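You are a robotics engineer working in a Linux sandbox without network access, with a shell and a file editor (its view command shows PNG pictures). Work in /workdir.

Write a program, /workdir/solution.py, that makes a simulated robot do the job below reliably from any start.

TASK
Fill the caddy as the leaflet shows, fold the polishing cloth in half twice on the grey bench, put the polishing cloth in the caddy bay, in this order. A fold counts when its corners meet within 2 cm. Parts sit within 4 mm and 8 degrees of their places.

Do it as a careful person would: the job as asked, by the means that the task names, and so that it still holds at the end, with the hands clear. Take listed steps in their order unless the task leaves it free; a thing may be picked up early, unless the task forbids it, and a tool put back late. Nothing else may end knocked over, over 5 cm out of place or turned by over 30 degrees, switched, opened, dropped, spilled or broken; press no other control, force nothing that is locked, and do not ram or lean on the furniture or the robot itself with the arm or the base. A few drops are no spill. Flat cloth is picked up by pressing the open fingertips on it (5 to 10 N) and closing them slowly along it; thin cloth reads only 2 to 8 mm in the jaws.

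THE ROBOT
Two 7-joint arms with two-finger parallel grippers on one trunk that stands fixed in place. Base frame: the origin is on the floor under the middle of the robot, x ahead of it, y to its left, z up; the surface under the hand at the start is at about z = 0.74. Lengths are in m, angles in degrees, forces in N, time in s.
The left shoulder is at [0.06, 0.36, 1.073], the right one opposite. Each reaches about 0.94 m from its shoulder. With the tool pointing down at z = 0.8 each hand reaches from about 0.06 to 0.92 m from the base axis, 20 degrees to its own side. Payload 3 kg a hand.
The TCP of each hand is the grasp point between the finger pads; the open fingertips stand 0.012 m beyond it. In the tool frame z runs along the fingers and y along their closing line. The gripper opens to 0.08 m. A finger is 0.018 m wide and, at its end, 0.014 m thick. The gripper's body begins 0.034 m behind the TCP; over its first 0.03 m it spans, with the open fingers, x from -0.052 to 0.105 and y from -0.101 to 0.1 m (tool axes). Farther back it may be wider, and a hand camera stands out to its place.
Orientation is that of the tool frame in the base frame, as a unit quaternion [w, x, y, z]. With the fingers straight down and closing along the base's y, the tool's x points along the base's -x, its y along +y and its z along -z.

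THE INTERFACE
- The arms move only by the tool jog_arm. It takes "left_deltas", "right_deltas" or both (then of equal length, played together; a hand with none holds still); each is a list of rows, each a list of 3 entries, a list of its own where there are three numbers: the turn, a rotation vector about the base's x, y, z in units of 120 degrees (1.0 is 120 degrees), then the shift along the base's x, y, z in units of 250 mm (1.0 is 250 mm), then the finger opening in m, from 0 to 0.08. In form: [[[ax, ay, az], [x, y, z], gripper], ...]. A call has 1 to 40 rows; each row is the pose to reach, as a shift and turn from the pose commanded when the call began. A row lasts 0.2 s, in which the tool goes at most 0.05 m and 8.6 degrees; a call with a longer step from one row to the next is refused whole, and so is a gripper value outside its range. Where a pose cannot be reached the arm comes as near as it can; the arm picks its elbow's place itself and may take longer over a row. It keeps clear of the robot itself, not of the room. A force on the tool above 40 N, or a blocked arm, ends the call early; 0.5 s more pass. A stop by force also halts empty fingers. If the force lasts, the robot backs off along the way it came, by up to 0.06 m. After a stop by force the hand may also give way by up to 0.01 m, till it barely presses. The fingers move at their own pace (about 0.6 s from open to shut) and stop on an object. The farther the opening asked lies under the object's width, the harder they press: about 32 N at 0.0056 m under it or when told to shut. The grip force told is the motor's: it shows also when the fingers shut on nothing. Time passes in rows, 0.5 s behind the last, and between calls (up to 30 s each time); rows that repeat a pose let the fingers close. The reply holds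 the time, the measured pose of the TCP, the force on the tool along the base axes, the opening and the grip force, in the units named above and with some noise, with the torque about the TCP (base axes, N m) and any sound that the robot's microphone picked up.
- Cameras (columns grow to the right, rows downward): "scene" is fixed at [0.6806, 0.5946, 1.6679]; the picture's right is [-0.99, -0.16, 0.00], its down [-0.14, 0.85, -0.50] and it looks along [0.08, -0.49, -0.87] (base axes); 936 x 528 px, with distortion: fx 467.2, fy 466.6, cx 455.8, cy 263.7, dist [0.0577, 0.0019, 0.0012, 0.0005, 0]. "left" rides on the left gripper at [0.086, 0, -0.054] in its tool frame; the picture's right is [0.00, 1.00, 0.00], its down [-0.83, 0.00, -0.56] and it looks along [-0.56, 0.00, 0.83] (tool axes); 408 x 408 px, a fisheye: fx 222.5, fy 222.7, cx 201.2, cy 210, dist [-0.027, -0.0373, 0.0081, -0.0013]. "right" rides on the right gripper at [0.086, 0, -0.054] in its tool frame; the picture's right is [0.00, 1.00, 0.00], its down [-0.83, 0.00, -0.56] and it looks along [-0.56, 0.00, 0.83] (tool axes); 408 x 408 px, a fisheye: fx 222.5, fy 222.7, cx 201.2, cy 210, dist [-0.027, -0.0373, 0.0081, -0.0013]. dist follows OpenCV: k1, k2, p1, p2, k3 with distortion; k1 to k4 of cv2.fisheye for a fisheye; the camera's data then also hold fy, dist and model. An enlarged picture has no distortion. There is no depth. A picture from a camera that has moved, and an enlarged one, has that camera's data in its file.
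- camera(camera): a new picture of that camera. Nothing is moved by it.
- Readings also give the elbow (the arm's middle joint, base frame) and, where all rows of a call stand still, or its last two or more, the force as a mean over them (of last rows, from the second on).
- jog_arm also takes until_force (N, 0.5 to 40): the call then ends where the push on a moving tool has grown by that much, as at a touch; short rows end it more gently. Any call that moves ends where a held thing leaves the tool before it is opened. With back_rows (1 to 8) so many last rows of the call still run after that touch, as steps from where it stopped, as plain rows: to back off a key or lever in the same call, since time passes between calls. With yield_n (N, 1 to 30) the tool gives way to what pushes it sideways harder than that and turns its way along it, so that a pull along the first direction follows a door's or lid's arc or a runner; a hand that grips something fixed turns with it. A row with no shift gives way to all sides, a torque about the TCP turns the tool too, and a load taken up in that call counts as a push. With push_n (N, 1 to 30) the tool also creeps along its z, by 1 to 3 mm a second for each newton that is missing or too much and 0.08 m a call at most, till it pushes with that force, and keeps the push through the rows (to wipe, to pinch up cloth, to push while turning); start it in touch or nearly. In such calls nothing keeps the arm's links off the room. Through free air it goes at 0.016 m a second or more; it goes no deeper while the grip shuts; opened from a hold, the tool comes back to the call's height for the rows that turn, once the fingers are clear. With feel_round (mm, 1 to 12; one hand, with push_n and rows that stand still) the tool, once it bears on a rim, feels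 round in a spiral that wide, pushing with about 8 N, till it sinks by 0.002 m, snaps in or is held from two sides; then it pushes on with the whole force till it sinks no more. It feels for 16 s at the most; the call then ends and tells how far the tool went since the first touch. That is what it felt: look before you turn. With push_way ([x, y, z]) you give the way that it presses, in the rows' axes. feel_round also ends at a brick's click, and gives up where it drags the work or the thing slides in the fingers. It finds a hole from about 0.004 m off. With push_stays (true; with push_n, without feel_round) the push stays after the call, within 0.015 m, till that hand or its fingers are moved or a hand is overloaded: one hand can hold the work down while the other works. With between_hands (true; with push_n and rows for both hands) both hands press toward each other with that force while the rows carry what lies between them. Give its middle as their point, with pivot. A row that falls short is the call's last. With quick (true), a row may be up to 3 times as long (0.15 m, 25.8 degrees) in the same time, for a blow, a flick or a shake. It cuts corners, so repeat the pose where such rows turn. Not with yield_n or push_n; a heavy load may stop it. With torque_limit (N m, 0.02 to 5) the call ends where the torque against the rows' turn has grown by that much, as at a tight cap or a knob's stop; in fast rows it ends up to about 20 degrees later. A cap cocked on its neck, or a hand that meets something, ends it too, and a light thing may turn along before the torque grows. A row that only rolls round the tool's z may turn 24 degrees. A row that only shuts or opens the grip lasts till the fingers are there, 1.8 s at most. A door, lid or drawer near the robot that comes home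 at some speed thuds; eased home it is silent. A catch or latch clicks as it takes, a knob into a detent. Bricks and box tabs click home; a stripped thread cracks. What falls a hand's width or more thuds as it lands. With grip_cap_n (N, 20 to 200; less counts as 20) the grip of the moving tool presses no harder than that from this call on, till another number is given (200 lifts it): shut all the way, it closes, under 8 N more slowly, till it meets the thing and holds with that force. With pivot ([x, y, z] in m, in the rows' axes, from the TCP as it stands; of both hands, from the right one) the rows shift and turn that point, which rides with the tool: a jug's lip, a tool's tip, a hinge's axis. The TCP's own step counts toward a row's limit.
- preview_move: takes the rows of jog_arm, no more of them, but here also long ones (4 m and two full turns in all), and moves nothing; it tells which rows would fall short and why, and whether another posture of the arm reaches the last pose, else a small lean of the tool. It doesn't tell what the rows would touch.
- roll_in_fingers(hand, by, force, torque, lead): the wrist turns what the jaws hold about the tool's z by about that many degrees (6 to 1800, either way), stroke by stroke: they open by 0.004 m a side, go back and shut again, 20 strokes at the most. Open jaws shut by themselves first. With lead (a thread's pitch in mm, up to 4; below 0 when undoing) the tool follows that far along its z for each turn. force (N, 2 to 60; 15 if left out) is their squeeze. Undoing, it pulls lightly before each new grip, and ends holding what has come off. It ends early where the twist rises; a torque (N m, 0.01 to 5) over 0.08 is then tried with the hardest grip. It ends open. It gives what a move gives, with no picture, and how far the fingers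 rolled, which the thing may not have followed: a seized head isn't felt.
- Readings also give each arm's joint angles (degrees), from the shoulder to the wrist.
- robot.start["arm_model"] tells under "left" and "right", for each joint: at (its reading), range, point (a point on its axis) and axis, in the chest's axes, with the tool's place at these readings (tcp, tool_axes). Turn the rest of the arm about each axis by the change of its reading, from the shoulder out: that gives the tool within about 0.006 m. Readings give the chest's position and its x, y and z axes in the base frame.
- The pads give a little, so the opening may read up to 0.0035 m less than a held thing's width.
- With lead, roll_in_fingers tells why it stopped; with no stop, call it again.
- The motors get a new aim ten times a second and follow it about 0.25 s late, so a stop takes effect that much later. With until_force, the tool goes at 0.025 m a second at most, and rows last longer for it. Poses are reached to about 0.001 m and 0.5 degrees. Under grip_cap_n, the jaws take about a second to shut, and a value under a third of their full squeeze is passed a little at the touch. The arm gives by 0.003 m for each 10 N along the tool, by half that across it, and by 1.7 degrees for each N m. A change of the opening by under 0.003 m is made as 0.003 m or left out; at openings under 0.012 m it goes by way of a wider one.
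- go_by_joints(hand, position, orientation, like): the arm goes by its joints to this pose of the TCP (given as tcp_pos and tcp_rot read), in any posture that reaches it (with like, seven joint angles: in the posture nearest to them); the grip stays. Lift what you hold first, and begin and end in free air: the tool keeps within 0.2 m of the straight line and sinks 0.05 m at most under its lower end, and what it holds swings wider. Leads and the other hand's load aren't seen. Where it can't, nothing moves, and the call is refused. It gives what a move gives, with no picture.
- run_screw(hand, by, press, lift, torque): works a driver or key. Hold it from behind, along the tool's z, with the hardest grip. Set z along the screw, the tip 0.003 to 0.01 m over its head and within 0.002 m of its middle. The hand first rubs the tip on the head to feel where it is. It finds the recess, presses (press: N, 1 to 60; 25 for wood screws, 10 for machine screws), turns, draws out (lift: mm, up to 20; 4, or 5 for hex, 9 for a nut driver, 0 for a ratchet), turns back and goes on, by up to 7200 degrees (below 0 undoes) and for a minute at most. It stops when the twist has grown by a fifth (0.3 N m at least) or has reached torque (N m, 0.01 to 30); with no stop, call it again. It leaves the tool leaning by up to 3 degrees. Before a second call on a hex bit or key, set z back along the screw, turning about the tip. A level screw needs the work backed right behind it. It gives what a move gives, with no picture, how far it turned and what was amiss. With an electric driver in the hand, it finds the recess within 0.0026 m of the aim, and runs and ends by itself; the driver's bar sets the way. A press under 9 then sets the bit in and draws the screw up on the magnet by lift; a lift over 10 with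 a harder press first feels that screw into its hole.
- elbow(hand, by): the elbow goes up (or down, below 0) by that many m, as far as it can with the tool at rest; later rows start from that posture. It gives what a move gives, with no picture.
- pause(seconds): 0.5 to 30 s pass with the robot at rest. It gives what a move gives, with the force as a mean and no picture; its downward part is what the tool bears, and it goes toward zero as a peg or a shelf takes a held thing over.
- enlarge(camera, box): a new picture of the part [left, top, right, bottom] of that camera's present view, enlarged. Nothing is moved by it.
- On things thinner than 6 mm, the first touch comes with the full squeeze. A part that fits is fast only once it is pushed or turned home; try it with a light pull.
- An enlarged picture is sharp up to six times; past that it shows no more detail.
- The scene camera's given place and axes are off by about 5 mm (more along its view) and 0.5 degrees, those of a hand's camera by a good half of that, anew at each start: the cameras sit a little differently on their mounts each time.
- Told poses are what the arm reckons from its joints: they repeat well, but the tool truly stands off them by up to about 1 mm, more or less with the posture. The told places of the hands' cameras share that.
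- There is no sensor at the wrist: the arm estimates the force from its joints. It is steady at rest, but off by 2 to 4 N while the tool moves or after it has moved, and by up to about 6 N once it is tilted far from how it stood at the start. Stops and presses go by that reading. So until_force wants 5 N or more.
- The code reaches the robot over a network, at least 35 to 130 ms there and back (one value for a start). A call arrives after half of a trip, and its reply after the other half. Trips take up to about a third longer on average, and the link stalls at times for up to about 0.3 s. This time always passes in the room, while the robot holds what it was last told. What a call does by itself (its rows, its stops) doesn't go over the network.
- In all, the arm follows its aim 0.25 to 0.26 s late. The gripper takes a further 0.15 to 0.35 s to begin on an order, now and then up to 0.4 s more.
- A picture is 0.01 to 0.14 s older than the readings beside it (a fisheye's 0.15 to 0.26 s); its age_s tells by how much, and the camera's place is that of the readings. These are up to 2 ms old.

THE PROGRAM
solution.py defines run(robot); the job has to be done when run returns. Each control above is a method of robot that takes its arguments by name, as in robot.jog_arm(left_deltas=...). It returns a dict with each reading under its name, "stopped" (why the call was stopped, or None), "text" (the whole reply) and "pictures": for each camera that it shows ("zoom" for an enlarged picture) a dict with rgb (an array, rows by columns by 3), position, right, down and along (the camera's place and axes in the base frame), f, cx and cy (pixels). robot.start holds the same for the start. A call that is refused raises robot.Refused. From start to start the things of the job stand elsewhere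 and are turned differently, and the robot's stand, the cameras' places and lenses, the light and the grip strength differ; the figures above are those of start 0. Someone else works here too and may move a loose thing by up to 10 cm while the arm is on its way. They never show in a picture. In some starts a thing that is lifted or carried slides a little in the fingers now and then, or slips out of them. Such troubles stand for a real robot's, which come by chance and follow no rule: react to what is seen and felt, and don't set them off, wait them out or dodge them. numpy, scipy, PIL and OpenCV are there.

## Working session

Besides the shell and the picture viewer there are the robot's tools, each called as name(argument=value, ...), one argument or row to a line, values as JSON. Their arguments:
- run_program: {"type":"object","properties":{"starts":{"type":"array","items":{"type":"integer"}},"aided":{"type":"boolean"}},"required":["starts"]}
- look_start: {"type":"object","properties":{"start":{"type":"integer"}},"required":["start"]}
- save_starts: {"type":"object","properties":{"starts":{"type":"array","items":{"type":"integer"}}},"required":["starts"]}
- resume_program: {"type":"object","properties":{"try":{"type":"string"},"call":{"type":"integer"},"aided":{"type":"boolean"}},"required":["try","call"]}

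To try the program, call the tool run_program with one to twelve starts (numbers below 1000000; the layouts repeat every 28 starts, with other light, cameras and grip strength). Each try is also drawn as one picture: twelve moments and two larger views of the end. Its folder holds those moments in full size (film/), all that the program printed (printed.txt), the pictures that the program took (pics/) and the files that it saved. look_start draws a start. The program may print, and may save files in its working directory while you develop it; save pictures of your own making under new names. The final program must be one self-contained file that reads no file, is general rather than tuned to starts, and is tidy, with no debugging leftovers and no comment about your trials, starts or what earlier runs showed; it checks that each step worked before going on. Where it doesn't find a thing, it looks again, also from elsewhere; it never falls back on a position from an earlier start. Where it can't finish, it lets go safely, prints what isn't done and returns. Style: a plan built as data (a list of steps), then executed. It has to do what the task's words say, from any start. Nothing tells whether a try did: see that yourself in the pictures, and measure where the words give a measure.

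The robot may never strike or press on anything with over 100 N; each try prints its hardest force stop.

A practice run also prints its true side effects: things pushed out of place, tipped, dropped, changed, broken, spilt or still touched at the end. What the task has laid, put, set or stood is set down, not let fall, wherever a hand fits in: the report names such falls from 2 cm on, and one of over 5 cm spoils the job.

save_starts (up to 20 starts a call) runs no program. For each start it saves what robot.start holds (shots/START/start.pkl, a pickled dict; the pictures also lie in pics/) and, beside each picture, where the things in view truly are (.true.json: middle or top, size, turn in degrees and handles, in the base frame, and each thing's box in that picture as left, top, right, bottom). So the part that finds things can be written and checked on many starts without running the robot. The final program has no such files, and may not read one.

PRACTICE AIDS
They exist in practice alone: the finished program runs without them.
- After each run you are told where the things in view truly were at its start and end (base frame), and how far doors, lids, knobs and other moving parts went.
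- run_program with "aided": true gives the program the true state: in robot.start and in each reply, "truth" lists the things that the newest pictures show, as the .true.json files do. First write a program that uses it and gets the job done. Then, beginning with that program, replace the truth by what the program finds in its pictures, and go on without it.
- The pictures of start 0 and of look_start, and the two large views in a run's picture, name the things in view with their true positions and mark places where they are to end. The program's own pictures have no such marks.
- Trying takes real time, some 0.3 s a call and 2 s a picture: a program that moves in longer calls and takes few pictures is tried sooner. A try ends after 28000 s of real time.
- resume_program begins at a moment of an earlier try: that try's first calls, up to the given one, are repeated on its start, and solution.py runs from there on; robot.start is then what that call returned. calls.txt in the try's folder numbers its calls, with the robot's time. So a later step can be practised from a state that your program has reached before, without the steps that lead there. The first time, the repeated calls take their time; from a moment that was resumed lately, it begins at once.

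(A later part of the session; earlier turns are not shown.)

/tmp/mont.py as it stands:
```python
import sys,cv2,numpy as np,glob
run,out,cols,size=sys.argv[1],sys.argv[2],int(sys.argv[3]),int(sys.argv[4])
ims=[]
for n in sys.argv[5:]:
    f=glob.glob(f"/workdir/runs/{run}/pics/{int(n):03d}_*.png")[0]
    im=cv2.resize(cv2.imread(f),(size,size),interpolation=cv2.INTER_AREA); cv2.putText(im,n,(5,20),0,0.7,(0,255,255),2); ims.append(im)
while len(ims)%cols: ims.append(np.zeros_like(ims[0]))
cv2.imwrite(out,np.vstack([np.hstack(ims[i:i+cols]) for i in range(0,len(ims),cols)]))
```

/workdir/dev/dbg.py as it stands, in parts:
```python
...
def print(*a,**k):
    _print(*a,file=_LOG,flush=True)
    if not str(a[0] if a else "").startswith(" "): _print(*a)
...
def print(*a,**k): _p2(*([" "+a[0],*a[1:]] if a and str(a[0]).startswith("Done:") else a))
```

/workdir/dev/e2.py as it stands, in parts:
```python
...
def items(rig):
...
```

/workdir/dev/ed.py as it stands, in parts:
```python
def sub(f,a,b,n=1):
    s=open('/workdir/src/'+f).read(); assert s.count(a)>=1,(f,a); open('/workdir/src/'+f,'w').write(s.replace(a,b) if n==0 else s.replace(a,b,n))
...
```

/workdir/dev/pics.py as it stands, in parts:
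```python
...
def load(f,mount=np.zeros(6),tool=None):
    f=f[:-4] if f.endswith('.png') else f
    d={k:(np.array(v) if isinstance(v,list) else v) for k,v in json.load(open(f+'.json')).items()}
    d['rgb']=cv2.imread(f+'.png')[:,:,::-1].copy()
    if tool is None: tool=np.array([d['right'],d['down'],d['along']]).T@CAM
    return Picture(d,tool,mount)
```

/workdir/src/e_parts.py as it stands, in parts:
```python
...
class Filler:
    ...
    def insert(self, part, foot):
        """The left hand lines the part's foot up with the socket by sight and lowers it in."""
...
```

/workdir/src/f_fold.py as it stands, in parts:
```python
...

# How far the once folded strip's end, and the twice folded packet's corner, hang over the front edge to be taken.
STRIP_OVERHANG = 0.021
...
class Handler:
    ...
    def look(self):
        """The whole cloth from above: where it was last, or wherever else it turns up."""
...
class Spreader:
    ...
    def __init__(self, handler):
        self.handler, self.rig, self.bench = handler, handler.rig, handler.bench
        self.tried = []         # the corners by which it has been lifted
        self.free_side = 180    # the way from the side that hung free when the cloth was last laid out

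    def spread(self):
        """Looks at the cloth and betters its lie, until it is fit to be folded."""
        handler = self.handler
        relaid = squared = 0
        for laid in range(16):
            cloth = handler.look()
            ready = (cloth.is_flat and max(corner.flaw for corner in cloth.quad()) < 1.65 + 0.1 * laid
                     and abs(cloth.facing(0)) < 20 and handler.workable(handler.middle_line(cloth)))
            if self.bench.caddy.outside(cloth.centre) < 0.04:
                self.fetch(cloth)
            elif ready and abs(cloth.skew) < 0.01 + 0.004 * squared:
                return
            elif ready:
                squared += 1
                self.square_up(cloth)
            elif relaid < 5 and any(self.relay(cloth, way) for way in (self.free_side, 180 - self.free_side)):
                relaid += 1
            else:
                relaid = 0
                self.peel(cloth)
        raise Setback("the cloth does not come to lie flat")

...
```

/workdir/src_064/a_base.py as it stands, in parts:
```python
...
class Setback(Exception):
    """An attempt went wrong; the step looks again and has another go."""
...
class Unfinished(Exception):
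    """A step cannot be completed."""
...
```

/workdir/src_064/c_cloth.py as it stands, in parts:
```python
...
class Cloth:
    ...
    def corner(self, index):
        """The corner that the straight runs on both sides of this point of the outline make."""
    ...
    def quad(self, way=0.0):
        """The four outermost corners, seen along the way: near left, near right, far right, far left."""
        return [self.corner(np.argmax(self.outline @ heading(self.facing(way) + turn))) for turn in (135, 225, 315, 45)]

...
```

```bash
cd /workdir; python - <<'E'
import sys; sys.path.insert(0,"dev")
from ed import *
sub("f_fold.py",'''        self.tried = []         # the corners by which it has been lifted
''','''        self.rounds = 0
        self.tried = []         # the corners by which it has been lifted
''')
sub("f_fold.py",'''        for laid in range(16):
            cloth = handler.look()
            ready = (cloth.is_flat and max(corner.flaw for corner in cloth.quad()) < 1.65 + 0.1 * laid
''','''        while self.rounds < SPREADING_ROUNDS:
            cloth = handler.look()
            self.rounds += 1
            ready = (cloth.is_flat and max(corner.flaw for corner in cloth.quad()) < 1.55 + 0.1 * self.rounds
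''')
sub("f_fold.py",'''raise Setback("the cloth does not come to lie flat")''','''raise Unfinished("the cloth does not come to lie flat")''')
sub("f_fold.py",'''# How far the once folded strip's end''','''# Every pinch leaves a kink in the cloth, so spreading it is given up after this many rounds in all.
SPREADING_ROUNDS = 32
# How far the once folded strip's end''')
E
grep -n "Setback(\"the cloth does not come to lie flat\|Unfinished(" src/*.py; python - <<'E'
import re
for f in "abcdefg":
    import glob
    p=glob.glob(f"/workdir/src/{f}_*.py")[0]; s=open(p).read()
    print(p,repr(s[:30]),repr(s[-20:]))
E
```

```text
src/a_base.py:94:class Unfinished(Exception):
src/f_fold.py:45:                    raise Unfinished("the cloth has fallen off the bench")
src/f_fold.py:226:        raise Unfinished("the cloth does not come to lie flat")
src/f_fold.py:452:            raise Unfinished("the bay is out of reach")
/workdir/src/a_base.py '"""Fill the care caddy, fold t' 'k\n    return pose\n\n\n'
/workdir/src/b_see.py '# ----------------------------' 'p > 0.4 else None\n\n\n'
/workdir/src/c_cloth.py '# ----------------------------' 'ons=6).sum() < 60\n\n\n'
/workdir/src/d_rig.py '# ----------------------------' 'self.mount[hand])\n\n\n'
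/workdir/src/e_parts.py '# ----------------------------' '       return False\n'
/workdir/src/f_fold.py '# ----------------------------' '      self.settle()\n'
/workdir/src/g_plan.py '# ----------------------------' '"The job is done.")\n'
```

```bash
cd /workdir; printf '\n\n' >> src/e_parts.py; printf '\n\n' >> src/f_fold.py; dev/mk.sh; awk 'length>120' solution.py; diff solution_064.py solution.py
```

```text
964a965,967
> MOST_SLIDE = 0.04    # how far a part can slide down in the fingers and still be held
> 
> 
1080c1083
<         self.carry(hand, pose.up(0.025))
---
>         self.carry(hand, pose.up(MOST_SLIDE))
1159c1162
<         rig.move({hand: pose.up(0.025)}, step=0.025)
---
>         rig.move({hand: pose.up(MOST_SLIDE)}, step=0.025)
1201c1204
<             above = self.holding_at("left", part, at(socket, CADDY_FLOOR)).up(0.06)
---
>             above = self.holding_at("left", part, at(socket, CADDY_FLOOR)).up(CADDY_TOP - CADDY_FLOOR + MOST_SLIDE)
1222,1227c1225,1231
<         rig = self.rig
<         for _ in range(3):
<             miss = mouth + UP * 0.018 - self.foot_now("left")
<             if length(miss[:2]) > 0.0003 or abs(miss[2]) > 0.002:
<                 rig.move({"left": rig.aim["left"].shifted(miss)}, step=0.015, rest=2)
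<         rig.feel("left", rig.aim["left"].up(-0.046))
---
>         rig, start = self.rig, mouth + UP * 0.018
>         if not rig.feel("left", rig.aim["left"].shifted(start - self.foot_now("left")), 8):
>             for _ in range(3):
>                 miss = start - self.foot_now("left")
>                 if length(miss[:2]) > 0.0003 or abs(miss[2]) > 0.002:
>                     rig.move({"left": rig.aim["left"].shifted(miss)}, rest=2)
>             rig.feel("left", rig.aim["left"].up(-0.046))
1234a1239,1240
> 
> 
1236a1243,1244
> # Every pinch leaves a kink in the cloth, so spreading it is given up after this many rounds in all.
> SPREADING_ROUNDS = 32
1400,1401c1408,1409
<     def release(self, hands, opening, away=(0, 0, 0.01)):
<         """Opens the fingers, draws them out of the cloth and lifts them."""
---
>     def release(self, hands, play, away=(0, 0, 0.01)):
>         """Opens the fingers that much wider than what they hold, draws them out of the cloth and lifts them."""
1403c1411
<         rig.travel({hand: rig.aim[hand].but(grip=opening) for hand in hands})
---
>         rig.travel({hand: rig.aim[hand].but(grip=min(rig.width(hand) + play, 0.08)) for hand in hands})
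1432a1441
>         self.rounds = 0
1440c1449
<         for laid in range(16):
---
>         while self.rounds < SPREADING_ROUNDS:
1442c1451,1452
<             ready = (cloth.is_flat and max(corner.flaw for corner in cloth.quad()) < 1.65 + 0.1 * laid
---
>             self.rounds += 1
>             ready = (cloth.is_flat and max(corner.flaw for corner in cloth.quad()) < 1.55 + 0.1 * self.rounds
1456c1466
<         raise Setback("the cloth does not come to lie flat")
---
>         raise Unfinished("the cloth does not come to lie flat")
1529c1539
<         handler.release(HANDS, 0.036)
---
>         handler.release(HANDS, 0.034)
1600c1610
<         handler.release(HANDS, 0.012, (0.025, 0, 0.008))
---
>         handler.release(HANDS, 0.01, (0.025, 0, 0.008))
1652c1662
<         handler.release(HANDS, 0.016, (0.015, 0, 0.02))
---
>         handler.release(HANDS, 0.014, (0.015, 0, 0.02))
1703c1713
<         handler.release(["left"], 0.02, at(0.01 * heading(path[-1].yaw - 90), 0.025))
---
>         handler.release(["left"], 0.016, at(0.01 * heading(path[-1].yaw - 90), 0.025))
1728a1739,1740
> 
> 
```

run_program(
  starts=[1012,1013,1014,1015,1016,1017,1018,1019,1020,1021,1022,1023],
)

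```text
start 1012: the program ran to its end; ended at 542 s after 312 calls; force stops 0; side effects: none; picture: runs/070_start1012/film.png
truly, at the start (base frame, m): care caddy middle [0.783, 0.377, 0.752], turned 89.0 degrees; pocket spray middle [0.638, -0.275, 0.789], turned -90.0 degrees; swab tube middle [0.739, -0.257, 0.776], turned -97.0 degrees; dusting brush middle [0.523, -0.277, 0.781], turned -110.0 degrees; polishing cloth middle [0.641, -0.014, 0.755], its own corners [[0.673, 0.052, 0.746], [0.61, 0.009, 0.741], [0.599, -0.133, 0.741], [0.745, 0.013, 0.741]], 25% lying open; grey bench top [0.838, 0.075, 0.74], turned -90.0 degrees; caddy bay top [0.811, 0.377, 0.744], turned 89.0 degrees
truly, at the end (base frame, m): care caddy middle [0.783, 0.377, 0.752], turned 89.0 degrees; pocket spray middle [0.683, 0.314, 0.793], turned -25.0 degrees; swab tube middle [0.685, 0.385, 0.78], turned -76.0 degrees; dusting brush middle [0.687, 0.447, 0.785], turned -15.0 degrees; polishing cloth middle [0.821, 0.374, 0.747], its own corners [[0.889, 0.299, 0.747], [0.883, 0.299, 0.748], [0.883, 0.302, 0.75], [0.886, 0.304, 0.745]], 27% lying open; grey bench top [0.838, 0.075, 0.74], turned -90.0 degrees; caddy bay top [0.811, 0.377, 0.744], turned 89.0 degrees
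Done: measure the bench's edge and the hand cameras
Done: stand the pocket spray in its socket
Done: stand the swab tube in its socket
Done: stand the dusting brush in its socket
Done: spread the cloth out
Done: fold the cloth in half
Done: fold the cloth in half again
Done: press the fold flat
Done: lay the cloth in the bay
Done: see that the cloth lies within the bay
Done: press its corners flat
The job is done.

start 1013: the program ran to its end; ended at 578 s after 338 calls; force stops 0; side effects: none; picture: runs/070_start1013/film.png
truly, at the start (base frame, m): care caddy middle [0.688, 0.303, 0.752], turned -90.0 degrees; pocket spray middle [0.688, -0.325, 0.789], turned -90.0 degrees; swab tube middle [0.799, -0.313, 0.776], turned -88.0 degrees; dusting brush middle [0.59, -0.321, 0.781], turned -83.0 degrees; polishing cloth middle [0.691, -0.064, 0.755], its own corners [[0.723, 0.002, 0.746], [0.66, -0.042, 0.741], [0.649, -0.183, 0.741], [0.795, -0.037, 0.741]], 25% lying open; grey bench top [0.888, 0.025, 0.74], turned -90.0 degrees; caddy bay top [0.66, 0.304, 0.744], turned -90.0 degrees
truly, at the end (base frame, m): care caddy middle [0.688, 0.303, 0.752], turned -90.0 degrees; pocket spray middle [0.785, 0.368, 0.793], turned -21.0 degrees; swab tube middle [0.785, 0.299, 0.78], turned -65.0 degrees; dusting brush middle [0.785, 0.235, 0.785], turned -45.0 degrees; polishing cloth middle [0.658, 0.297, 0.747], its own corners [[0.583, 0.23, 0.747], [0.582, 0.236, 0.748], [0.588, 0.236, 0.75], [0.587, 0.233, 0.745]], 27% lying open; grey bench top [0.888, 0.025, 0.74], turned -90.0 degrees; caddy bay top [0.66, 0.303, 0.744], turned -90.0 degrees
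Done: measure the bench's edge and the hand cameras
Done: stand the pocket spray in its socket
Done: stand the swab tube in its socket
Done: stand the dusting brush in its socket
Done: spread the cloth out
Done: fold the cloth in half
Done: fold the cloth in half again
Done: press the fold flat
Done: lay the cloth in the bay
Done: see that the cloth lies within the bay
Done: press its corners flat
The job is done.

start 1014: the program ran to its end; ended at 602 s after 342 calls; force stops 0; side effects: none; picture: runs/070_start1014/film.png
truly, at the start (base frame, m): care caddy middle [0.758, 0.331, 0.752], turned 2.0 degrees; pocket spray middle [0.638, -0.225, 0.789], turned -90.0 degrees; swab tube middle [0.729, -0.199, 0.776], turned -121.0 degrees; dusting brush middle [0.543, -0.214, 0.781], turned -82.0 degrees; polishing cloth middle [0.641, 0.036, 0.755], its own corners [[0.673, 0.102, 0.746], [0.61, 0.059, 0.741], [0.599, -0.083, 0.741], [0.745, 0.063, 0.741]], 25% lying open; grey bench top [0.838, 0.125, 0.74], turned -90.0 degrees; caddy bay top [0.759, 0.303, 0.744], turned 2.0 degrees
truly, at the end (base frame, m): care caddy middle [0.758, 0.331, 0.752], turned 2.0 degrees; pocket spray middle [0.688, 0.427, 0.793], turned -28.0 degrees; swab tube middle [0.757, 0.428, 0.78], turned -11.0 degrees; dusting brush middle [0.821, 0.432, 0.785], turned -5.0 degrees; polishing cloth middle [0.754, 0.304, 0.747], its own corners [[0.682, 0.231, 0.748], [0.685, 0.237, 0.749], [0.689, 0.235, 0.751], [0.69, 0.234, 0.746]], 27% lying open; grey bench top [0.838, 0.125, 0.74], turned -90.0 degrees; caddy bay top [0.759, 0.303, 0.744], turned 2.0 degrees
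Done: measure the bench's edge and the hand cameras
Trouble (stand the pocket spray in its socket): stopped in row 3 (left hand): the held thing left the tool; the commanded pose is now the measured one
Done: stand the pocket spray in its socket
Done: stand the swab tube in its socket
Done: stand the dusting brush in its socket
Done: spread the cloth out
Done: fold the cloth in half
Done: fold the cloth in half again
Done: press the fold flat
Done: lay the cloth in the bay
Done: see that the cloth lies within the bay
Done: press its corners flat
The job is done.

start 1015: the program ran to its end; ended at 549 s after 319 calls; force stops 0; side effects: none; picture: runs/070_start1015/film.png
truly, at the start (base frame, m): care caddy middle [0.541, 0.385, 0.752], turned -89.0 degrees; pocket spray middle [0.538, -0.225, 0.789], turned -90.0 degrees; swab tube middle [0.652, -0.209, 0.776], turned -105.0 degrees; dusting brush middle [0.422, -0.214, 0.781], turned -101.0 degrees; polishing cloth middle [0.541, 0.036, 0.755], its own corners [[0.573, 0.102, 0.746], [0.51, 0.059, 0.741], [0.499, -0.083, 0.741], [0.645, 0.063, 0.741]], 25% lying open; grey bench top [0.738, 0.125, 0.74], turned -90.0 degrees; caddy bay top [0.513, 0.384, 0.744], turned -89.0 degrees
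truly, at the end (base frame, m): care caddy middle [0.541, 0.385, 0.752], turned -89.0 degrees; pocket spray middle [0.637, 0.452, 0.793], turned -5.0 degrees; swab tube middle [0.638, 0.384, 0.78], turned -76.0 degrees; dusting brush middle [0.641, 0.319, 0.785], turned -65.0 degrees; polishing cloth middle [0.509, 0.379, 0.748], its own corners [[0.433, 0.313, 0.746], [0.435, 0.314, 0.748], [0.441, 0.313, 0.75], [0.439, 0.319, 0.745]], 27% lying open; grey bench top [0.738, 0.125, 0.74], turned -90.0 degrees; caddy bay top [0.513, 0.384, 0.744], turned -89.0 degrees
Done: measure the bench's edge and the hand cameras
Done: stand the pocket spray in its socket
Done: stand the swab tube in its socket
Done: stand the dusting brush in its socket
Done: spread the cloth out
Done: fold the cloth in half
Done: fold the cloth in half again
Done: press the fold flat
Done: lay the cloth in the bay
Done: see that the cloth lies within the bay
Done: press its corners flat
The job is done.

start 1016: the program ran to its end; ended at 550 s after 321 calls; force stops 0; side effects: none; picture: runs/070_start1016/film.png
truly, at the start (base frame, m): care caddy middle [0.638, 0.395, 0.752], turned -90.0 degrees; pocket spray middle [0.638, -0.225, 0.789], turned -90.0 degrees; swab tube middle [0.752, -0.212, 0.776], turned -99.0 degrees; dusting brush middle [0.528, -0.211, 0.781], turned -68.0 degrees; polishing cloth middle [0.641, 0.036, 0.755], its own corners [[0.673, 0.102, 0.746], [0.61, 0.059, 0.741], [0.599, -0.083, 0.741], [0.745, 0.063, 0.741]], 25% lying open; grey bench top [0.838, 0.125, 0.74], turned -90.0 degrees; caddy bay top [0.61, 0.395, 0.744], turned -90.0 degrees
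truly, at the end (base frame, m): care caddy middle [0.638, 0.395, 0.752], turned -90.0 degrees; pocket spray middle [0.735, 0.46, 0.793], turned -17.0 degrees; swab tube middle [0.735, 0.392, 0.78], turned -81.0 degrees; dusting brush middle [0.736, 0.327, 0.785], turned -44.0 degrees; polishing cloth middle [0.607, 0.392, 0.747], its own corners [[0.531, 0.324, 0.747], [0.536, 0.327, 0.749], [0.538, 0.329, 0.754], [0.536, 0.326, 0.745]], 26% lying open; grey bench top [0.838, 0.125, 0.74], turned -90.0 degrees; caddy bay top [0.61, 0.395, 0.744], turned -90.0 degrees
Done: measure the bench's edge and the hand cameras
Done: stand the pocket spray in its socket
Done: stand the swab tube in its socket
Done: stand the dusting brush in its socket
Done: spread the cloth out
Done: fold the cloth in half
Done: fold the cloth in half again
Done: press the fold flat
Done: lay the cloth in the bay
Done: see that the cloth lies within the bay
Done: press its corners flat
The job is done.

start 1017: the program ran to its end; ended at 667 s after 409 calls; force stops 0; side effects: none; picture: runs/070_start1017/film.png
truly, at the start (base frame, m): care caddy middle [0.688, 0.345, 0.752], turned -90.0 degrees; pocket spray middle [0.688, -0.275, 0.789], turned -90.0 degrees; swab tube middle [0.759, -0.255, 0.776], turned -79.0 degrees; dusting brush middle [0.578, -0.277, 0.781], turned -114.0 degrees; polishing cloth middle [0.691, -0.014, 0.755], its own corners [[0.723, 0.052, 0.746], [0.66, 0.009, 0.741], [0.649, -0.133, 0.741], [0.795, 0.013, 0.741]], 25% lying open; grey bench top [0.888, 0.075, 0.74], turned -90.0 degrees; caddy bay top [0.66, 0.345, 0.744], turned -90.0 degrees
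truly, at the end (base frame, m): care caddy middle [0.686, 0.346, 0.752], turned -90.0 degrees; pocket spray middle [0.783, 0.413, 0.793], turned -23.0 degrees; swab tube middle [0.784, 0.344, 0.78], turned -66.0 degrees; dusting brush middle [0.784, 0.279, 0.785], turned -88.0 degrees; polishing cloth middle [0.651, 0.347, 0.749], its own corners [[0.578, 0.277, 0.746], [0.58, 0.282, 0.748], [0.582, 0.283, 0.75], [0.582, 0.284, 0.745]], 26% lying open; grey bench top [0.888, 0.075, 0.74], turned -90.0 degrees; caddy bay top [0.658, 0.346, 0.744], turned -90.0 degrees
Done: measure the bench's edge and the hand cameras
Done: stand the pocket spray in its socket
Trouble (stand the swab tube in its socket): the swab tube does not go into its socket
Done: stand the swab tube in its socket
Done: stand the dusting brush in its socket
Done: spread the cloth out
Done: fold the cloth in half
Done: fold the cloth in half again
Done: press the fold flat
Done: lay the cloth in the bay
Done: see that the cloth lies within the bay
Done: press its corners flat
The job is done.

start 1018: the program ran to its end; ended at 549 s after 319 calls; force stops 0; side effects: none; picture: runs/070_start1018/film.png
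truly, at the start (base frame, m): care caddy middle [0.641, 0.306, 0.752], turned -90.0 degrees; pocket spray middle [0.638, -0.275, 0.789], turned -90.0 degrees; swab tube middle [0.725, -0.254, 0.776], turned -82.0 degrees; dusting brush middle [0.541, -0.299, 0.781], turned -82.0 degrees; polishing cloth middle [0.641, -0.014, 0.755], its own corners [[0.673, 0.052, 0.746], [0.61, 0.009, 0.741], [0.599, -0.133, 0.741], [0.745, 0.013, 0.741]], 25% lying open; grey bench top [0.838, 0.075, 0.74], turned -90.0 degrees; caddy bay top [0.613, 0.306, 0.744], turned -90.0 degrees
truly, at the end (base frame, m): care caddy middle [0.641, 0.306, 0.752], turned -90.0 degrees; pocket spray middle [0.738, 0.37, 0.793], turned -20.0 degrees; swab tube middle [0.738, 0.302, 0.78], turned -59.0 degrees; dusting brush middle [0.738, 0.237, 0.785], turned -41.0 degrees; polishing cloth middle [0.611, 0.302, 0.748], its own corners [[0.535, 0.236, 0.747], [0.541, 0.241, 0.749], [0.542, 0.24, 0.751], [0.541, 0.237, 0.745]], 26% lying open; grey bench top [0.838, 0.075, 0.74], turned -90.0 degrees; caddy bay top [0.613, 0.306, 0.744], turned -90.0 degrees
Done: measure the bench's edge and the hand cameras
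Done: stand the pocket spray in its socket
Done: stand the swab tube in its socket
Done: stand the dusting brush in its socket
Done: spread the cloth out
Done: fold the cloth in half
Done: fold the cloth in half again
Done: press the fold flat
Done: lay the cloth in the bay
Done: see that the cloth lies within the bay
Done: press its corners flat
The job is done.

start 1019: the program ran to its end; ended at 538 s after 313 calls; force stops 0; side effects: none; picture: runs/070_start1019/film.png
truly, at the start (base frame, m): care caddy middle [0.638, 0.395, 0.752], turned -90.0 degrees; pocket spray middle [0.638, -0.225, 0.789], turned -90.0 degrees; swab tube middle [0.726, -0.203, 0.776], turned -96.0 degrees; dusting brush middle [0.545, -0.2, 0.781], turned -77.0 degrees; polishing cloth middle [0.641, 0.036, 0.755], its own corners [[0.673, 0.102, 0.746], [0.61, 0.059, 0.741], [0.599, -0.083, 0.741], [0.745, 0.063, 0.741]], 25% lying open; grey bench top [0.838, 0.125, 0.74], turned -90.0 degrees; caddy bay top [0.61, 0.395, 0.744], turned -90.0 degrees
truly, at the end (base frame, m): care caddy middle [0.638, 0.395, 0.752], turned -90.0 degrees; pocket spray middle [0.735, 0.461, 0.793], turned -17.0 degrees; swab tube middle [0.735, 0.392, 0.78], turned -80.0 degrees; dusting brush middle [0.735, 0.328, 0.785], turned -51.0 degrees; polishing cloth middle [0.605, 0.395, 0.749], its own corners [[0.533, 0.328, 0.747], [0.535, 0.327, 0.748], [0.537, 0.329, 0.751], [0.536, 0.337, 0.745]], 27% lying open; grey bench top [0.838, 0.125, 0.74], turned -90.0 degrees; caddy bay top [0.61, 0.395, 0.744], turned -90.0 degrees
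Done: measure the bench's edge and the hand cameras
Done: stand the pocket spray in its socket
Done: stand the swab tube in its socket
Done: stand the dusting brush in its socket
Done: spread the cloth out
Done: fold the cloth in half
Done: fold the cloth in half again
Done: press the fold flat
Done: lay the cloth in the bay
Done: see that the cloth lies within the bay
Done: press its corners flat
The job is done.

start 1020: the program ran to its end; ended at 582 s after 356 calls; force stops 0; side effects: none; picture: runs/070_start1020/film.png
truly, at the start (base frame, m): care caddy middle [0.586, 0.401, 0.752], turned -89.0 degrees; pocket spray middle [0.588, -0.225, 0.789], turned -90.0 degrees; swab tube middle [0.684, -0.216, 0.776], turned -70.0 degrees; dusting brush middle [0.479, -0.218, 0.781], turned -70.0 degrees; polishing cloth middle [0.591, 0.036, 0.755], its own corners [[0.623, 0.102, 0.746], [0.56, 0.059, 0.741], [0.549, -0.083, 0.741], [0.695, 0.063, 0.741]], 25% lying open; grey bench top [0.788, 0.125, 0.74], turned -90.0 degrees; caddy bay top [0.558, 0.401, 0.744], turned -89.0 degrees; care caddy leaflet middle [0.989, 0.118, 0.873], turned -87.0 degrees
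truly, at the end (base frame, m): care caddy middle [0.585, 0.401, 0.752], turned -89.0 degrees; pocket spray middle [0.681, 0.468, 0.793], turned -10.0 degrees; swab tube middle [0.683, 0.399, 0.78], turned -44.0 degrees; dusting brush middle [0.684, 0.336, 0.785], turned -38.0 degrees; polishing cloth middle [0.555, 0.398, 0.748], its own corners [[0.48, 0.328, 0.748], [0.487, 0.335, 0.749], [0.486, 0.337, 0.754], [0.487, 0.329, 0.746]], 27% lying open; grey bench top [0.788, 0.125, 0.74], turned -90.0 degrees; caddy bay top [0.557, 0.401, 0.744], turned -89.0 degrees
Done: measure the bench's edge and the hand cameras
Done: stand the pocket spray in its socket
Done: stand the swab tube in its socket
Done: stand the dusting brush in its socket
Done: spread the cloth out
Done: fold the cloth in half
Done: fold the cloth in half again
Done: press the fold flat
Done: lay the cloth in the bay
Done: see that the cloth lies within the bay
Done: press its corners flat
The job is done.

start 1021: the program ran to its end; ended at 601 s after 346 calls; force stops 0; side effects: none; picture: runs/070_start1021/film.png
truly, at the start (base frame, m): care caddy middle [0.762, 0.316, 0.752], turned -174.0 degrees; pocket spray middle [0.638, -0.275, 0.789], turned -90.0 degrees; swab tube middle [0.726, -0.263, 0.776], turned -87.0 degrees; dusting brush middle [0.524, -0.256, 0.781], turned -77.0 degrees; polishing cloth middle [0.641, -0.014, 0.755], its own corners [[0.673, 0.052, 0.746], [0.61, 0.009, 0.741], [0.599, -0.133, 0.741], [0.745, 0.013, 0.741]], 25% lying open; grey bench top [0.838, 0.075, 0.74], turned -90.0 degrees; caddy bay top [0.759, 0.344, 0.744], turned -174.0 degrees
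truly, at the end (base frame, m): care caddy middle [0.762, 0.316, 0.752], turned -174.0 degrees; pocket spray middle [0.837, 0.226, 0.793], turned -31.0 degrees; swab tube middle [0.769, 0.218, 0.78], turned -50.0 degrees; dusting brush middle [0.704, 0.211, 0.785], turned -25.0 degrees; polishing cloth middle [0.754, 0.345, 0.747], its own corners [[0.681, 0.41, 0.747], [0.678, 0.411, 0.749], [0.681, 0.405, 0.75], [0.683, 0.408, 0.745]], 26% lying open; grey bench top [0.838, 0.075, 0.74], turned -90.0 degrees; caddy bay top [0.759, 0.344, 0.744], turned -174.0 degrees
Done: measure the bench's edge and the hand cameras
Trouble (stand the pocket spray in its socket): the left hand cannot hold the pocket spray there
Done: stand the pocket spray in its socket
Done: stand the swab tube in its socket
Done: stand the dusting brush in its socket
Done: spread the cloth out
Done: fold the cloth in half
Done: fold the cloth in half again
Done: press the fold flat
Done: lay the cloth in the bay
Done: see that the cloth lies within the bay
Done: press its corners flat
The job is done.

start 1022: the program ran to its end; ended at 617 s after 369 calls; force stops 0; side effects: none; picture: runs/070_start1022/film.png
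truly, at the start (base frame, m): care caddy middle [0.676, 0.477, 0.752], turned 87.0 degrees; pocket spray middle [0.538, -0.225, 0.789], turned -90.0 degrees; swab tube middle [0.632, -0.201, 0.776], turned -89.0 degrees; dusting brush middle [0.451, -0.21, 0.781], turned -101.0 degrees; polishing cloth middle [0.541, 0.036, 0.755], its own corners [[0.573, 0.102, 0.746], [0.51, 0.058, 0.741], [0.499, -0.083, 0.741], [0.645, 0.063, 0.741]], 25% lying open; grey bench top [0.738, 0.125, 0.74], turned -90.0 degrees; caddy bay top [0.704, 0.476, 0.744], turned 87.0 degrees
truly, at the end (base frame, m): care caddy middle [0.676, 0.477, 0.752], turned 87.0 degrees; pocket spray middle [0.575, 0.416, 0.793], turned -7.0 degrees; swab tube middle [0.579, 0.485, 0.78], turned 31.0 degrees; dusting brush middle [0.58, 0.549, 0.785], turned -4.0 degrees; polishing cloth middle [0.709, 0.476, 0.747], its own corners [[0.768, 0.398, 0.748], [0.768, 0.399, 0.749], [0.77, 0.405, 0.753], [0.769, 0.402, 0.746]], 26% lying open; grey bench top [0.738, 0.125, 0.74], turned -90.0 degrees; caddy bay top [0.704, 0.475, 0.744], turned 87.0 degrees
Done: measure the bench's edge and the hand cameras
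Trouble (stand the pocket spray in its socket): stopped in row 3 (right hand): the held thing left the tool; the commanded pose is now the measured one
Done: stand the pocket spray in its socket
Done: stand the swab tube in its socket
Done: stand the dusting brush in its socket
Done: spread the cloth out
Done: fold the cloth in half
Done: fold the cloth in half again
Done: press the fold flat
Done: lay the cloth in the bay
Done: see that the cloth lies within the bay
Done: press its corners flat
The job is done.

start 1023: the program ran to its end; ended at 756 s after 491 calls; force stops 0; side effects: none; picture: runs/070_start1023/film.png
truly, at the start (base frame, m): care caddy middle [0.854, 0.251, 0.752], turned -9.0 degrees; pocket spray middle [0.738, -0.225, 0.789], turned -90.0 degrees; swab tube middle [0.831, -0.225, 0.776], turned -90.0 degrees; dusting brush middle [0.627, -0.216, 0.781], turned -68.0 degrees; polishing cloth middle [0.739, 0.04, 0.754], its own corners [[0.771, 0.109, 0.741], [0.704, 0.051, 0.741], [0.688, -0.073, 0.741], [0.853, 0.072, 0.741]], 28% lying open; grey bench top [0.938, 0.125, 0.74], turned -90.0 degrees; caddy bay top [0.85, 0.223, 0.744], turned -9.0 degrees
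truly, at the end (base frame, m): care caddy middle [0.813, 0.25, 0.752], turned -10.0 degrees; pocket spray middle [0.766, 0.358, 0.793], turned -36.0 degrees; swab tube middle [0.835, 0.346, 0.78], turned -7.0 degrees; dusting brush middle [0.896, 0.335, 0.785], turned 5.0 degrees; polishing cloth middle [0.658, -0.032, 0.746], its own corners [[0.621, 0.111, 0.741], [0.677, 0.04, 0.741], [0.572, -0.19, 0.743], [0.805, -0.042, 0.741]], 46% lying open; grey bench top [0.938, 0.125, 0.74], turned -90.0 degrees; caddy bay top [0.808, 0.223, 0.744], turned -10.0 degrees
Done: measure the bench's edge and the hand cameras
Done: stand the pocket spray in its socket
Done: stand the swab tube in its socket
Done: stand the dusting brush in its socket
Trouble (spread the cloth out): the cloth does not come to lie flat
Not done: spread the cloth out
Not done: fold the cloth in half
Not done: fold the cloth in half again
Not done: press the fold flat
Not done: lay the cloth in the bay
Not done: see that the cloth lies within the bay
Not done: press its corners flat
```

```bash
cd /workdir; ls runs/070_start1023/pics | grep png | sort -n | tr '\n' ' ' | cut -c400-; echo;  sed -n 165,300p runs/070_start1023/calls.txt | awk '{printf "%s:%s:%s ",$1,$2,substr($4,1,3)}'; ls -d runs/*_start{15,43,71,99,127,155,183,211,239,267,295,323,351} 2>/dev/null
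```

```text
ng 142_left.png 144_left.png 146_right.png 148_right.png 162_left.png 166_left.png 168_left.png 179_left.png 182_left.png 188_zoom.png 195_left.png 197_left.png 199_zoom.png 203_right.png 210_zoom.png 214_zoom.png 217_left.png 235_zoom.png 238_right.png 247_zoom.png 249_right.png 256_zoom.png 258_right.png 266_zoom.png 268_right.png 276_zoom.png 278_right.png 285_zoom.png 287_right.png 295_zoom.png 297_right.png 304_zoom.png 306_right.png 314_zoom.png 316_right.png 323_zoom.png 325_right.png 333_zoom.png 335_right.png 342_zoom.png 344_right.png 352_zoom.png 354_right.png 361_zoom.png 363_right.png 371_zoom.png 373_right.png 380_zoom.png 382_right.png 390_zoom.png 392_right.png 399_zoom.png 401_right.png 408_zoom.png 411_right.png 418_zoom.png 420_right.png 427_zoom.png 429_right.png 437_zoom.png 439_right.png 446_zoom.png 448_right.png 455_zoom.png 458_right.png 465_zoom.png 468_right.png 476_zoom.png 480_left.png 488_zoom.png 490_right.png 497_zoom.png 501_left.png 511_zoom.png 514_right.png 522_zoom.png 524_right.png 532_zoom.png 534_right.png 

165:277.2:cam 166:280.5:jog 167:280.6:enl 168:283.0:jog 169:285.4:jog 170:285.5:cam 171:286.9:jog 172:288.9:jog 173:290.4:jog 174:292.0:jog 175:293.6:jog 176:296.4:jog 177:296.5:enl 178:298.2:jog 179:299.6:jog 180:299.7:enl 181:302.2:jog 182:304.8:jog 183:304.9:cam 184:306.3:jog 185:308.3:jog 186:310.8:jog 187:312.4:jog 188:315.8:jog 189:317.8:jog 190:323.6:jog 191:324.9:jog 192:326.9:jog 193:327.9:jog 194:329.7:jog 195:331.7:jog 196:333.1:jog 197:335.1:jog 198:337.7:jog 199:337.8:enl 200:340.3:jog 201:342.7:jog 202:342.8:cam 203:344.3:jog 204:346.3:jog 205:347.5:jog 206:348.9:jog 207:349.9:jog 208:351.5:jog 209:353.7:jog 210:353.9:enl 211:357.2:jog 212:357.3:cam 213:358.8:jog 214:360.8:jog 215:361.6:jog 216:363.0:jog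 217:364.0:jog 218:366.5:jog 219:366.6:enl 220:369.8:jog 221:369.9:cam 222:371.4:jog 223:373.4:jog 224:374.2:jog 225:375.6:jog 226:376.8:jog 227:379.0:jog 228:379.1:enl 229:382.4:jog 230:382.5:cam 231:383.9:jog 232:386.1:jog 233:386.9:jog 234:388.3:jog 235:389.4:jog 236:391.6:jog 237:391.7:enl 238:395.0:jog 239:395.1:cam 240:396.5:jog 241:398.6:jog 242:399.4:jog 243:400.8:jog 244:401.8:jog 245:404.0:jog 246:404.1:enl 247:407.4:jog 248:407.5:cam 249:409.0:jog 250:411.0:jog 251:411.8:jog 252:413.2:jog 253:414.2:jog 254:416.6:jog 255:416.8:enl 256:419.9:jog 257:420.1:cam 258:421.5:jog 259:423.6:jog 260:424.4:jog 261:425.8:jog 262:426.8:jog 263:429.0:jog 264:429.1:enl 265:432.3:jog 266:432.4:cam 267:433.9:jog 268:435.9:jog 269:436.7:jog 270:438.1:jog 271:439.1:jog 272:441.3:jog 273:441.4:enl 274:444.6:jog 275:444.7:cam 276:446.2:jog 277:448.2:jog 278:449.0:jog 279:450.5:jog 280:451.5:jog 281:453.7:jog 282:453.8:enl 283:457.0:jog 284:457.1:cam 285:458.6:jog 286:460.6:jog 287:461.4:jog 288:462.8:jog 289:463.9:jog 290:466.1:jog 291:466.2:enl 292:469.4:jog 293:469.5:cam 294:471.0:jog 295:473.1:jog 296:473.9:jog 297:475.4:jog 298:476.4:jog 299:478.6:jog 300:478.7:enl runs/042_start15
runs/043_start15
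runs/044_start15
runs/046_start15
runs/047_start15
runs/054_start127
runs/055_start155
runs/056_start211
runs/057_start239
runs/059_start295
```

```bash
cd /workdir; python /tmp/mont.py 070_start1023 /tmp/m1.png 4 380 199 214 235 247 256 266 304 455 476 488 511 532
```

```text
(no output)
```

View /tmp/m1.png

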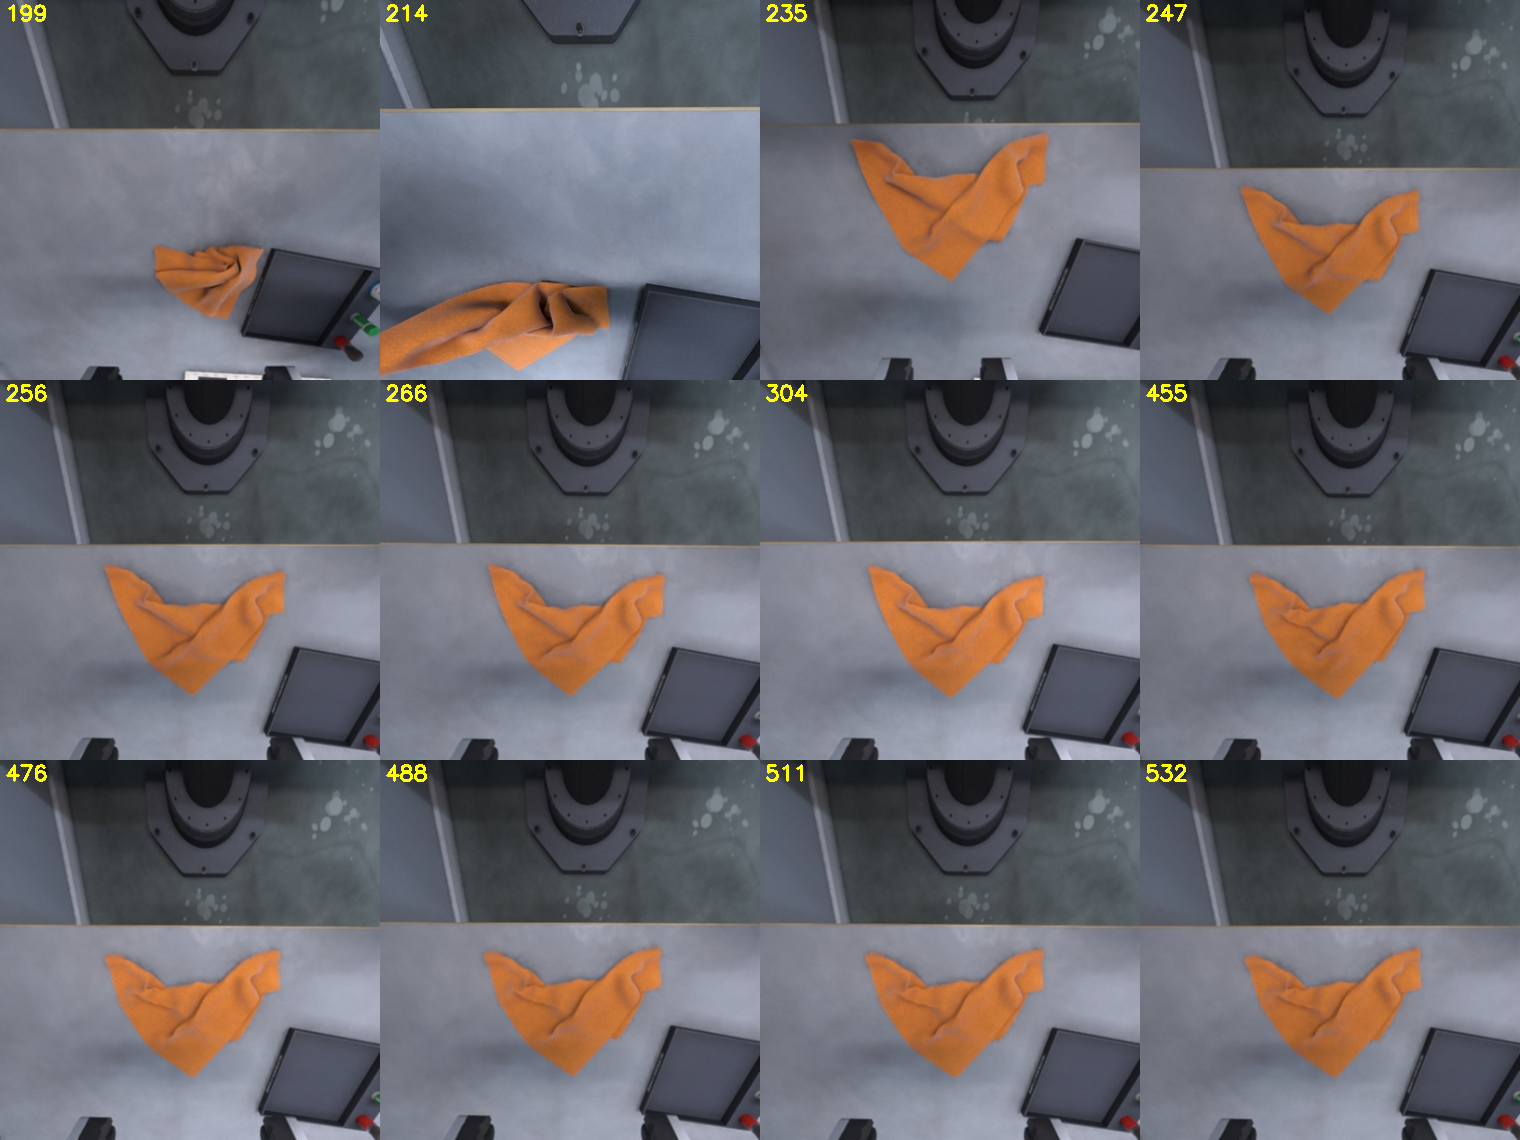

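```bash
cd /workdir; for r in 056_start211 057_start239 059_start295 055_start155; do echo $r; sed -n '/== spread/,/== fold_once/p' runs/$r/log.txt | grep "==\|> cloth\|TRUE" | cut -c1-170 | head -16; done; python - <<'E'
import glob,json
seen={}
for f in sorted(glob.glob("/workdir/shots/*/pics/*scene*.true.json")):
    s=int(f.split("/")[3]); T=json.load(open(f)); T=T if isinstance(T,list) else T.get("things",T)
    for t in T:
        if t["name"]=="polishing cloth":
            import numpy as np
            oc=np.array(t["own_corners"])[:,:2]; seen.setdefault(str(((oc-oc[0])*200).round().astype(int).tolist()),[]).append(s)
for k,v in seen.items(): print(k,sorted(v))
E
```

```text
056_start211
 == spread at call 175 real 363
   > cloth c177 whole True area 0.0249 tips [[695, 129], [687, -78], [778, -63], [857, 73]] sides [207, 92, 158, 171] flaw [1.1, 1.2, 4.0, 0.9] skew -19
         TRUE [[771, 109, 741], [704, 51, 741], [688, -73, 741], [853, 72, 741]] top 0.794 sides [89, 125, 220, 90] diag 200,150 fold1 125 worst 220
 == relay at call 177 real 367
 == relay at call 177 real 367
 == peel at call 177 real 367
 == draw_in at call 177 real 367
   > cloth c189 whole True area 0.0258 tips [[573, 62], [577, -152], [627, -151], [741, 13]] sides [214, 50, 199, 175] flaw [1.1, 0.9, 2.8, 0.7] skew -13
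         TRUE [[655, 43, 741], [589, -15, 741], [579, -148, 741], [739, 14, 741]] top 0.789 sides [88, 133, 228, 89] diag 206,153 fold1 133 worst 228
 == relay at call 189 real 413
 == relay at call 189 real 413
 == peel at call 189 real 413
 == take_next_corner at call 198 real 444
   > cloth c200 whole False area 0.0444 tips [[784, 151], [575, -56], [702, -152], [847, 151]] sides [293, 159, 336, 64] flaw [3.0, 2.2, 0.7, 1.3] skew -28
         TRUE [[665, 44, 741], [592, -8, 741], [702, -149, 741], [727, 72, 868]] top 0.881 sides [90, 179, 256, 144] diag 197,202 fold1 179 worst 256
 == lay_out at call 206 real 486
057_start239
059_start295
 == spread at call 175 real 398
   > cloth c177 whole True area 0.0248 tips [[695, 128], [687, -78], [780, -61], [857, 73]] sides [206, 94, 154, 171] flaw [1.0, 1.1, 4.0, 0.9] skew -20
         TRUE [[771, 109, 741], [704, 51, 741], [688, -74, 741], [853, 71, 741]] top 0.794 sides [89, 126, 220, 90] diag 201,150 fold1 126 worst 220
 == relay at call 177 real 404
 == relay at call 177 real 404
 == peel at call 177 real 405
 == draw_in at call 177 real 405
   > cloth c189 whole True area 0.0256 tips [[574, 63], [581, -150], [631, -149], [742, 16]] sides [213, 50, 199, 174] flaw [1.1, 0.9, 2.9, 0.6] skew -12
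         TRUE [[656, 45, 741], [590, -14, 741], [581, -147, 741], [740, 15, 741]] top 0.789 sides [89, 133, 227, 89] diag 206,153 fold1 133 worst 227
 == relay at call 189 real 446
 == relay at call 189 real 446
 == peel at call 189 real 446
 == take_next_corner at call 198 real 475
   > cloth c200 whole False area 0.0422 tips [[807, 154], [581, -61], [697, -154], [846, 154]] sides [311, 148, 342, 39] flaw [3.2, 2.4, 0.6, 1.7] skew -14
         TRUE [[662, 46, 741], [592, -11, 741], [696, -152, 741], [729, 73, 871]] top 0.884 sides [90, 175, 262, 149] diag 201,207 fold1 175 worst 262
 == lay_out at call 206 real 516
055_start155
 == spread at call 188 real 353
   > cloth c190 whole True area 0.0247 tips [[695, 130], [687, -77], [779, -61], [856, 74]] sides [207, 93, 155, 171] flaw [1.1, 1.1, 4.0, 0.9] skew -18
         TRUE [[771, 109, 741], [704, 51, 741], [688, -73, 741], [853, 72, 741]] top 0.794 sides [89, 125, 220, 90] diag 200,150 fold1 125 worst 220
 == relay at call 190 real 358
 == relay at call 190 real 358
 == peel at call 190 real 358
 == draw_in at call 190 real 358
   > cloth c201 whole True area 0.0259 tips [[574, 76], [579, -136], [627, -134], [742, 30]] sides [212, 49, 200, 174] flaw [1.0, 1.0, 2.9, 0.7] skew -17
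         TRUE [[652, 59, 741], [587, -1, 741], [580, -133, 741], [740, 29, 741]] top 0.789 sides [88, 132, 228, 93] diag 205,156 fold1 132 worst 228
 == relay at call 201 real 393
 == relay at call 201 real 393
 == peel at call 201 real 393
 == take_next_corner at call 210 real 425
   > cloth c212 whole False area 0.0409 tips [[799, 168], [571, -34], [698, -137], [837, 168]] sides [304, 164, 335, 38] flaw [3.3, 2.2, 0.6, 1.7] skew -13
         TRUE [[667, 56, 741], [590, 10, 741], [698, -136, 741], [728, 86, 869]] top 0.882 sides [90, 182, 258, 145] diag 194,203 fold1 182 worst 258
 == lay_out at call 218 real 463
[[0, 0], [-13, -9], [-15, -37], [14, -8]] [0, 1, 2, 3, 4, 5, 6, 7, 8, 9, 10, 11, 12, 13, 14, 16, 17, 18, 19, 20, 21, 22, 23, 24, 25, 26, 27, 28, 29, 30, 31, 32, 33, 34, 35, 36, 37, 38, 39]
[[0, 0], [-13, -12], [-17, -37], [16, -8]] [15]
```

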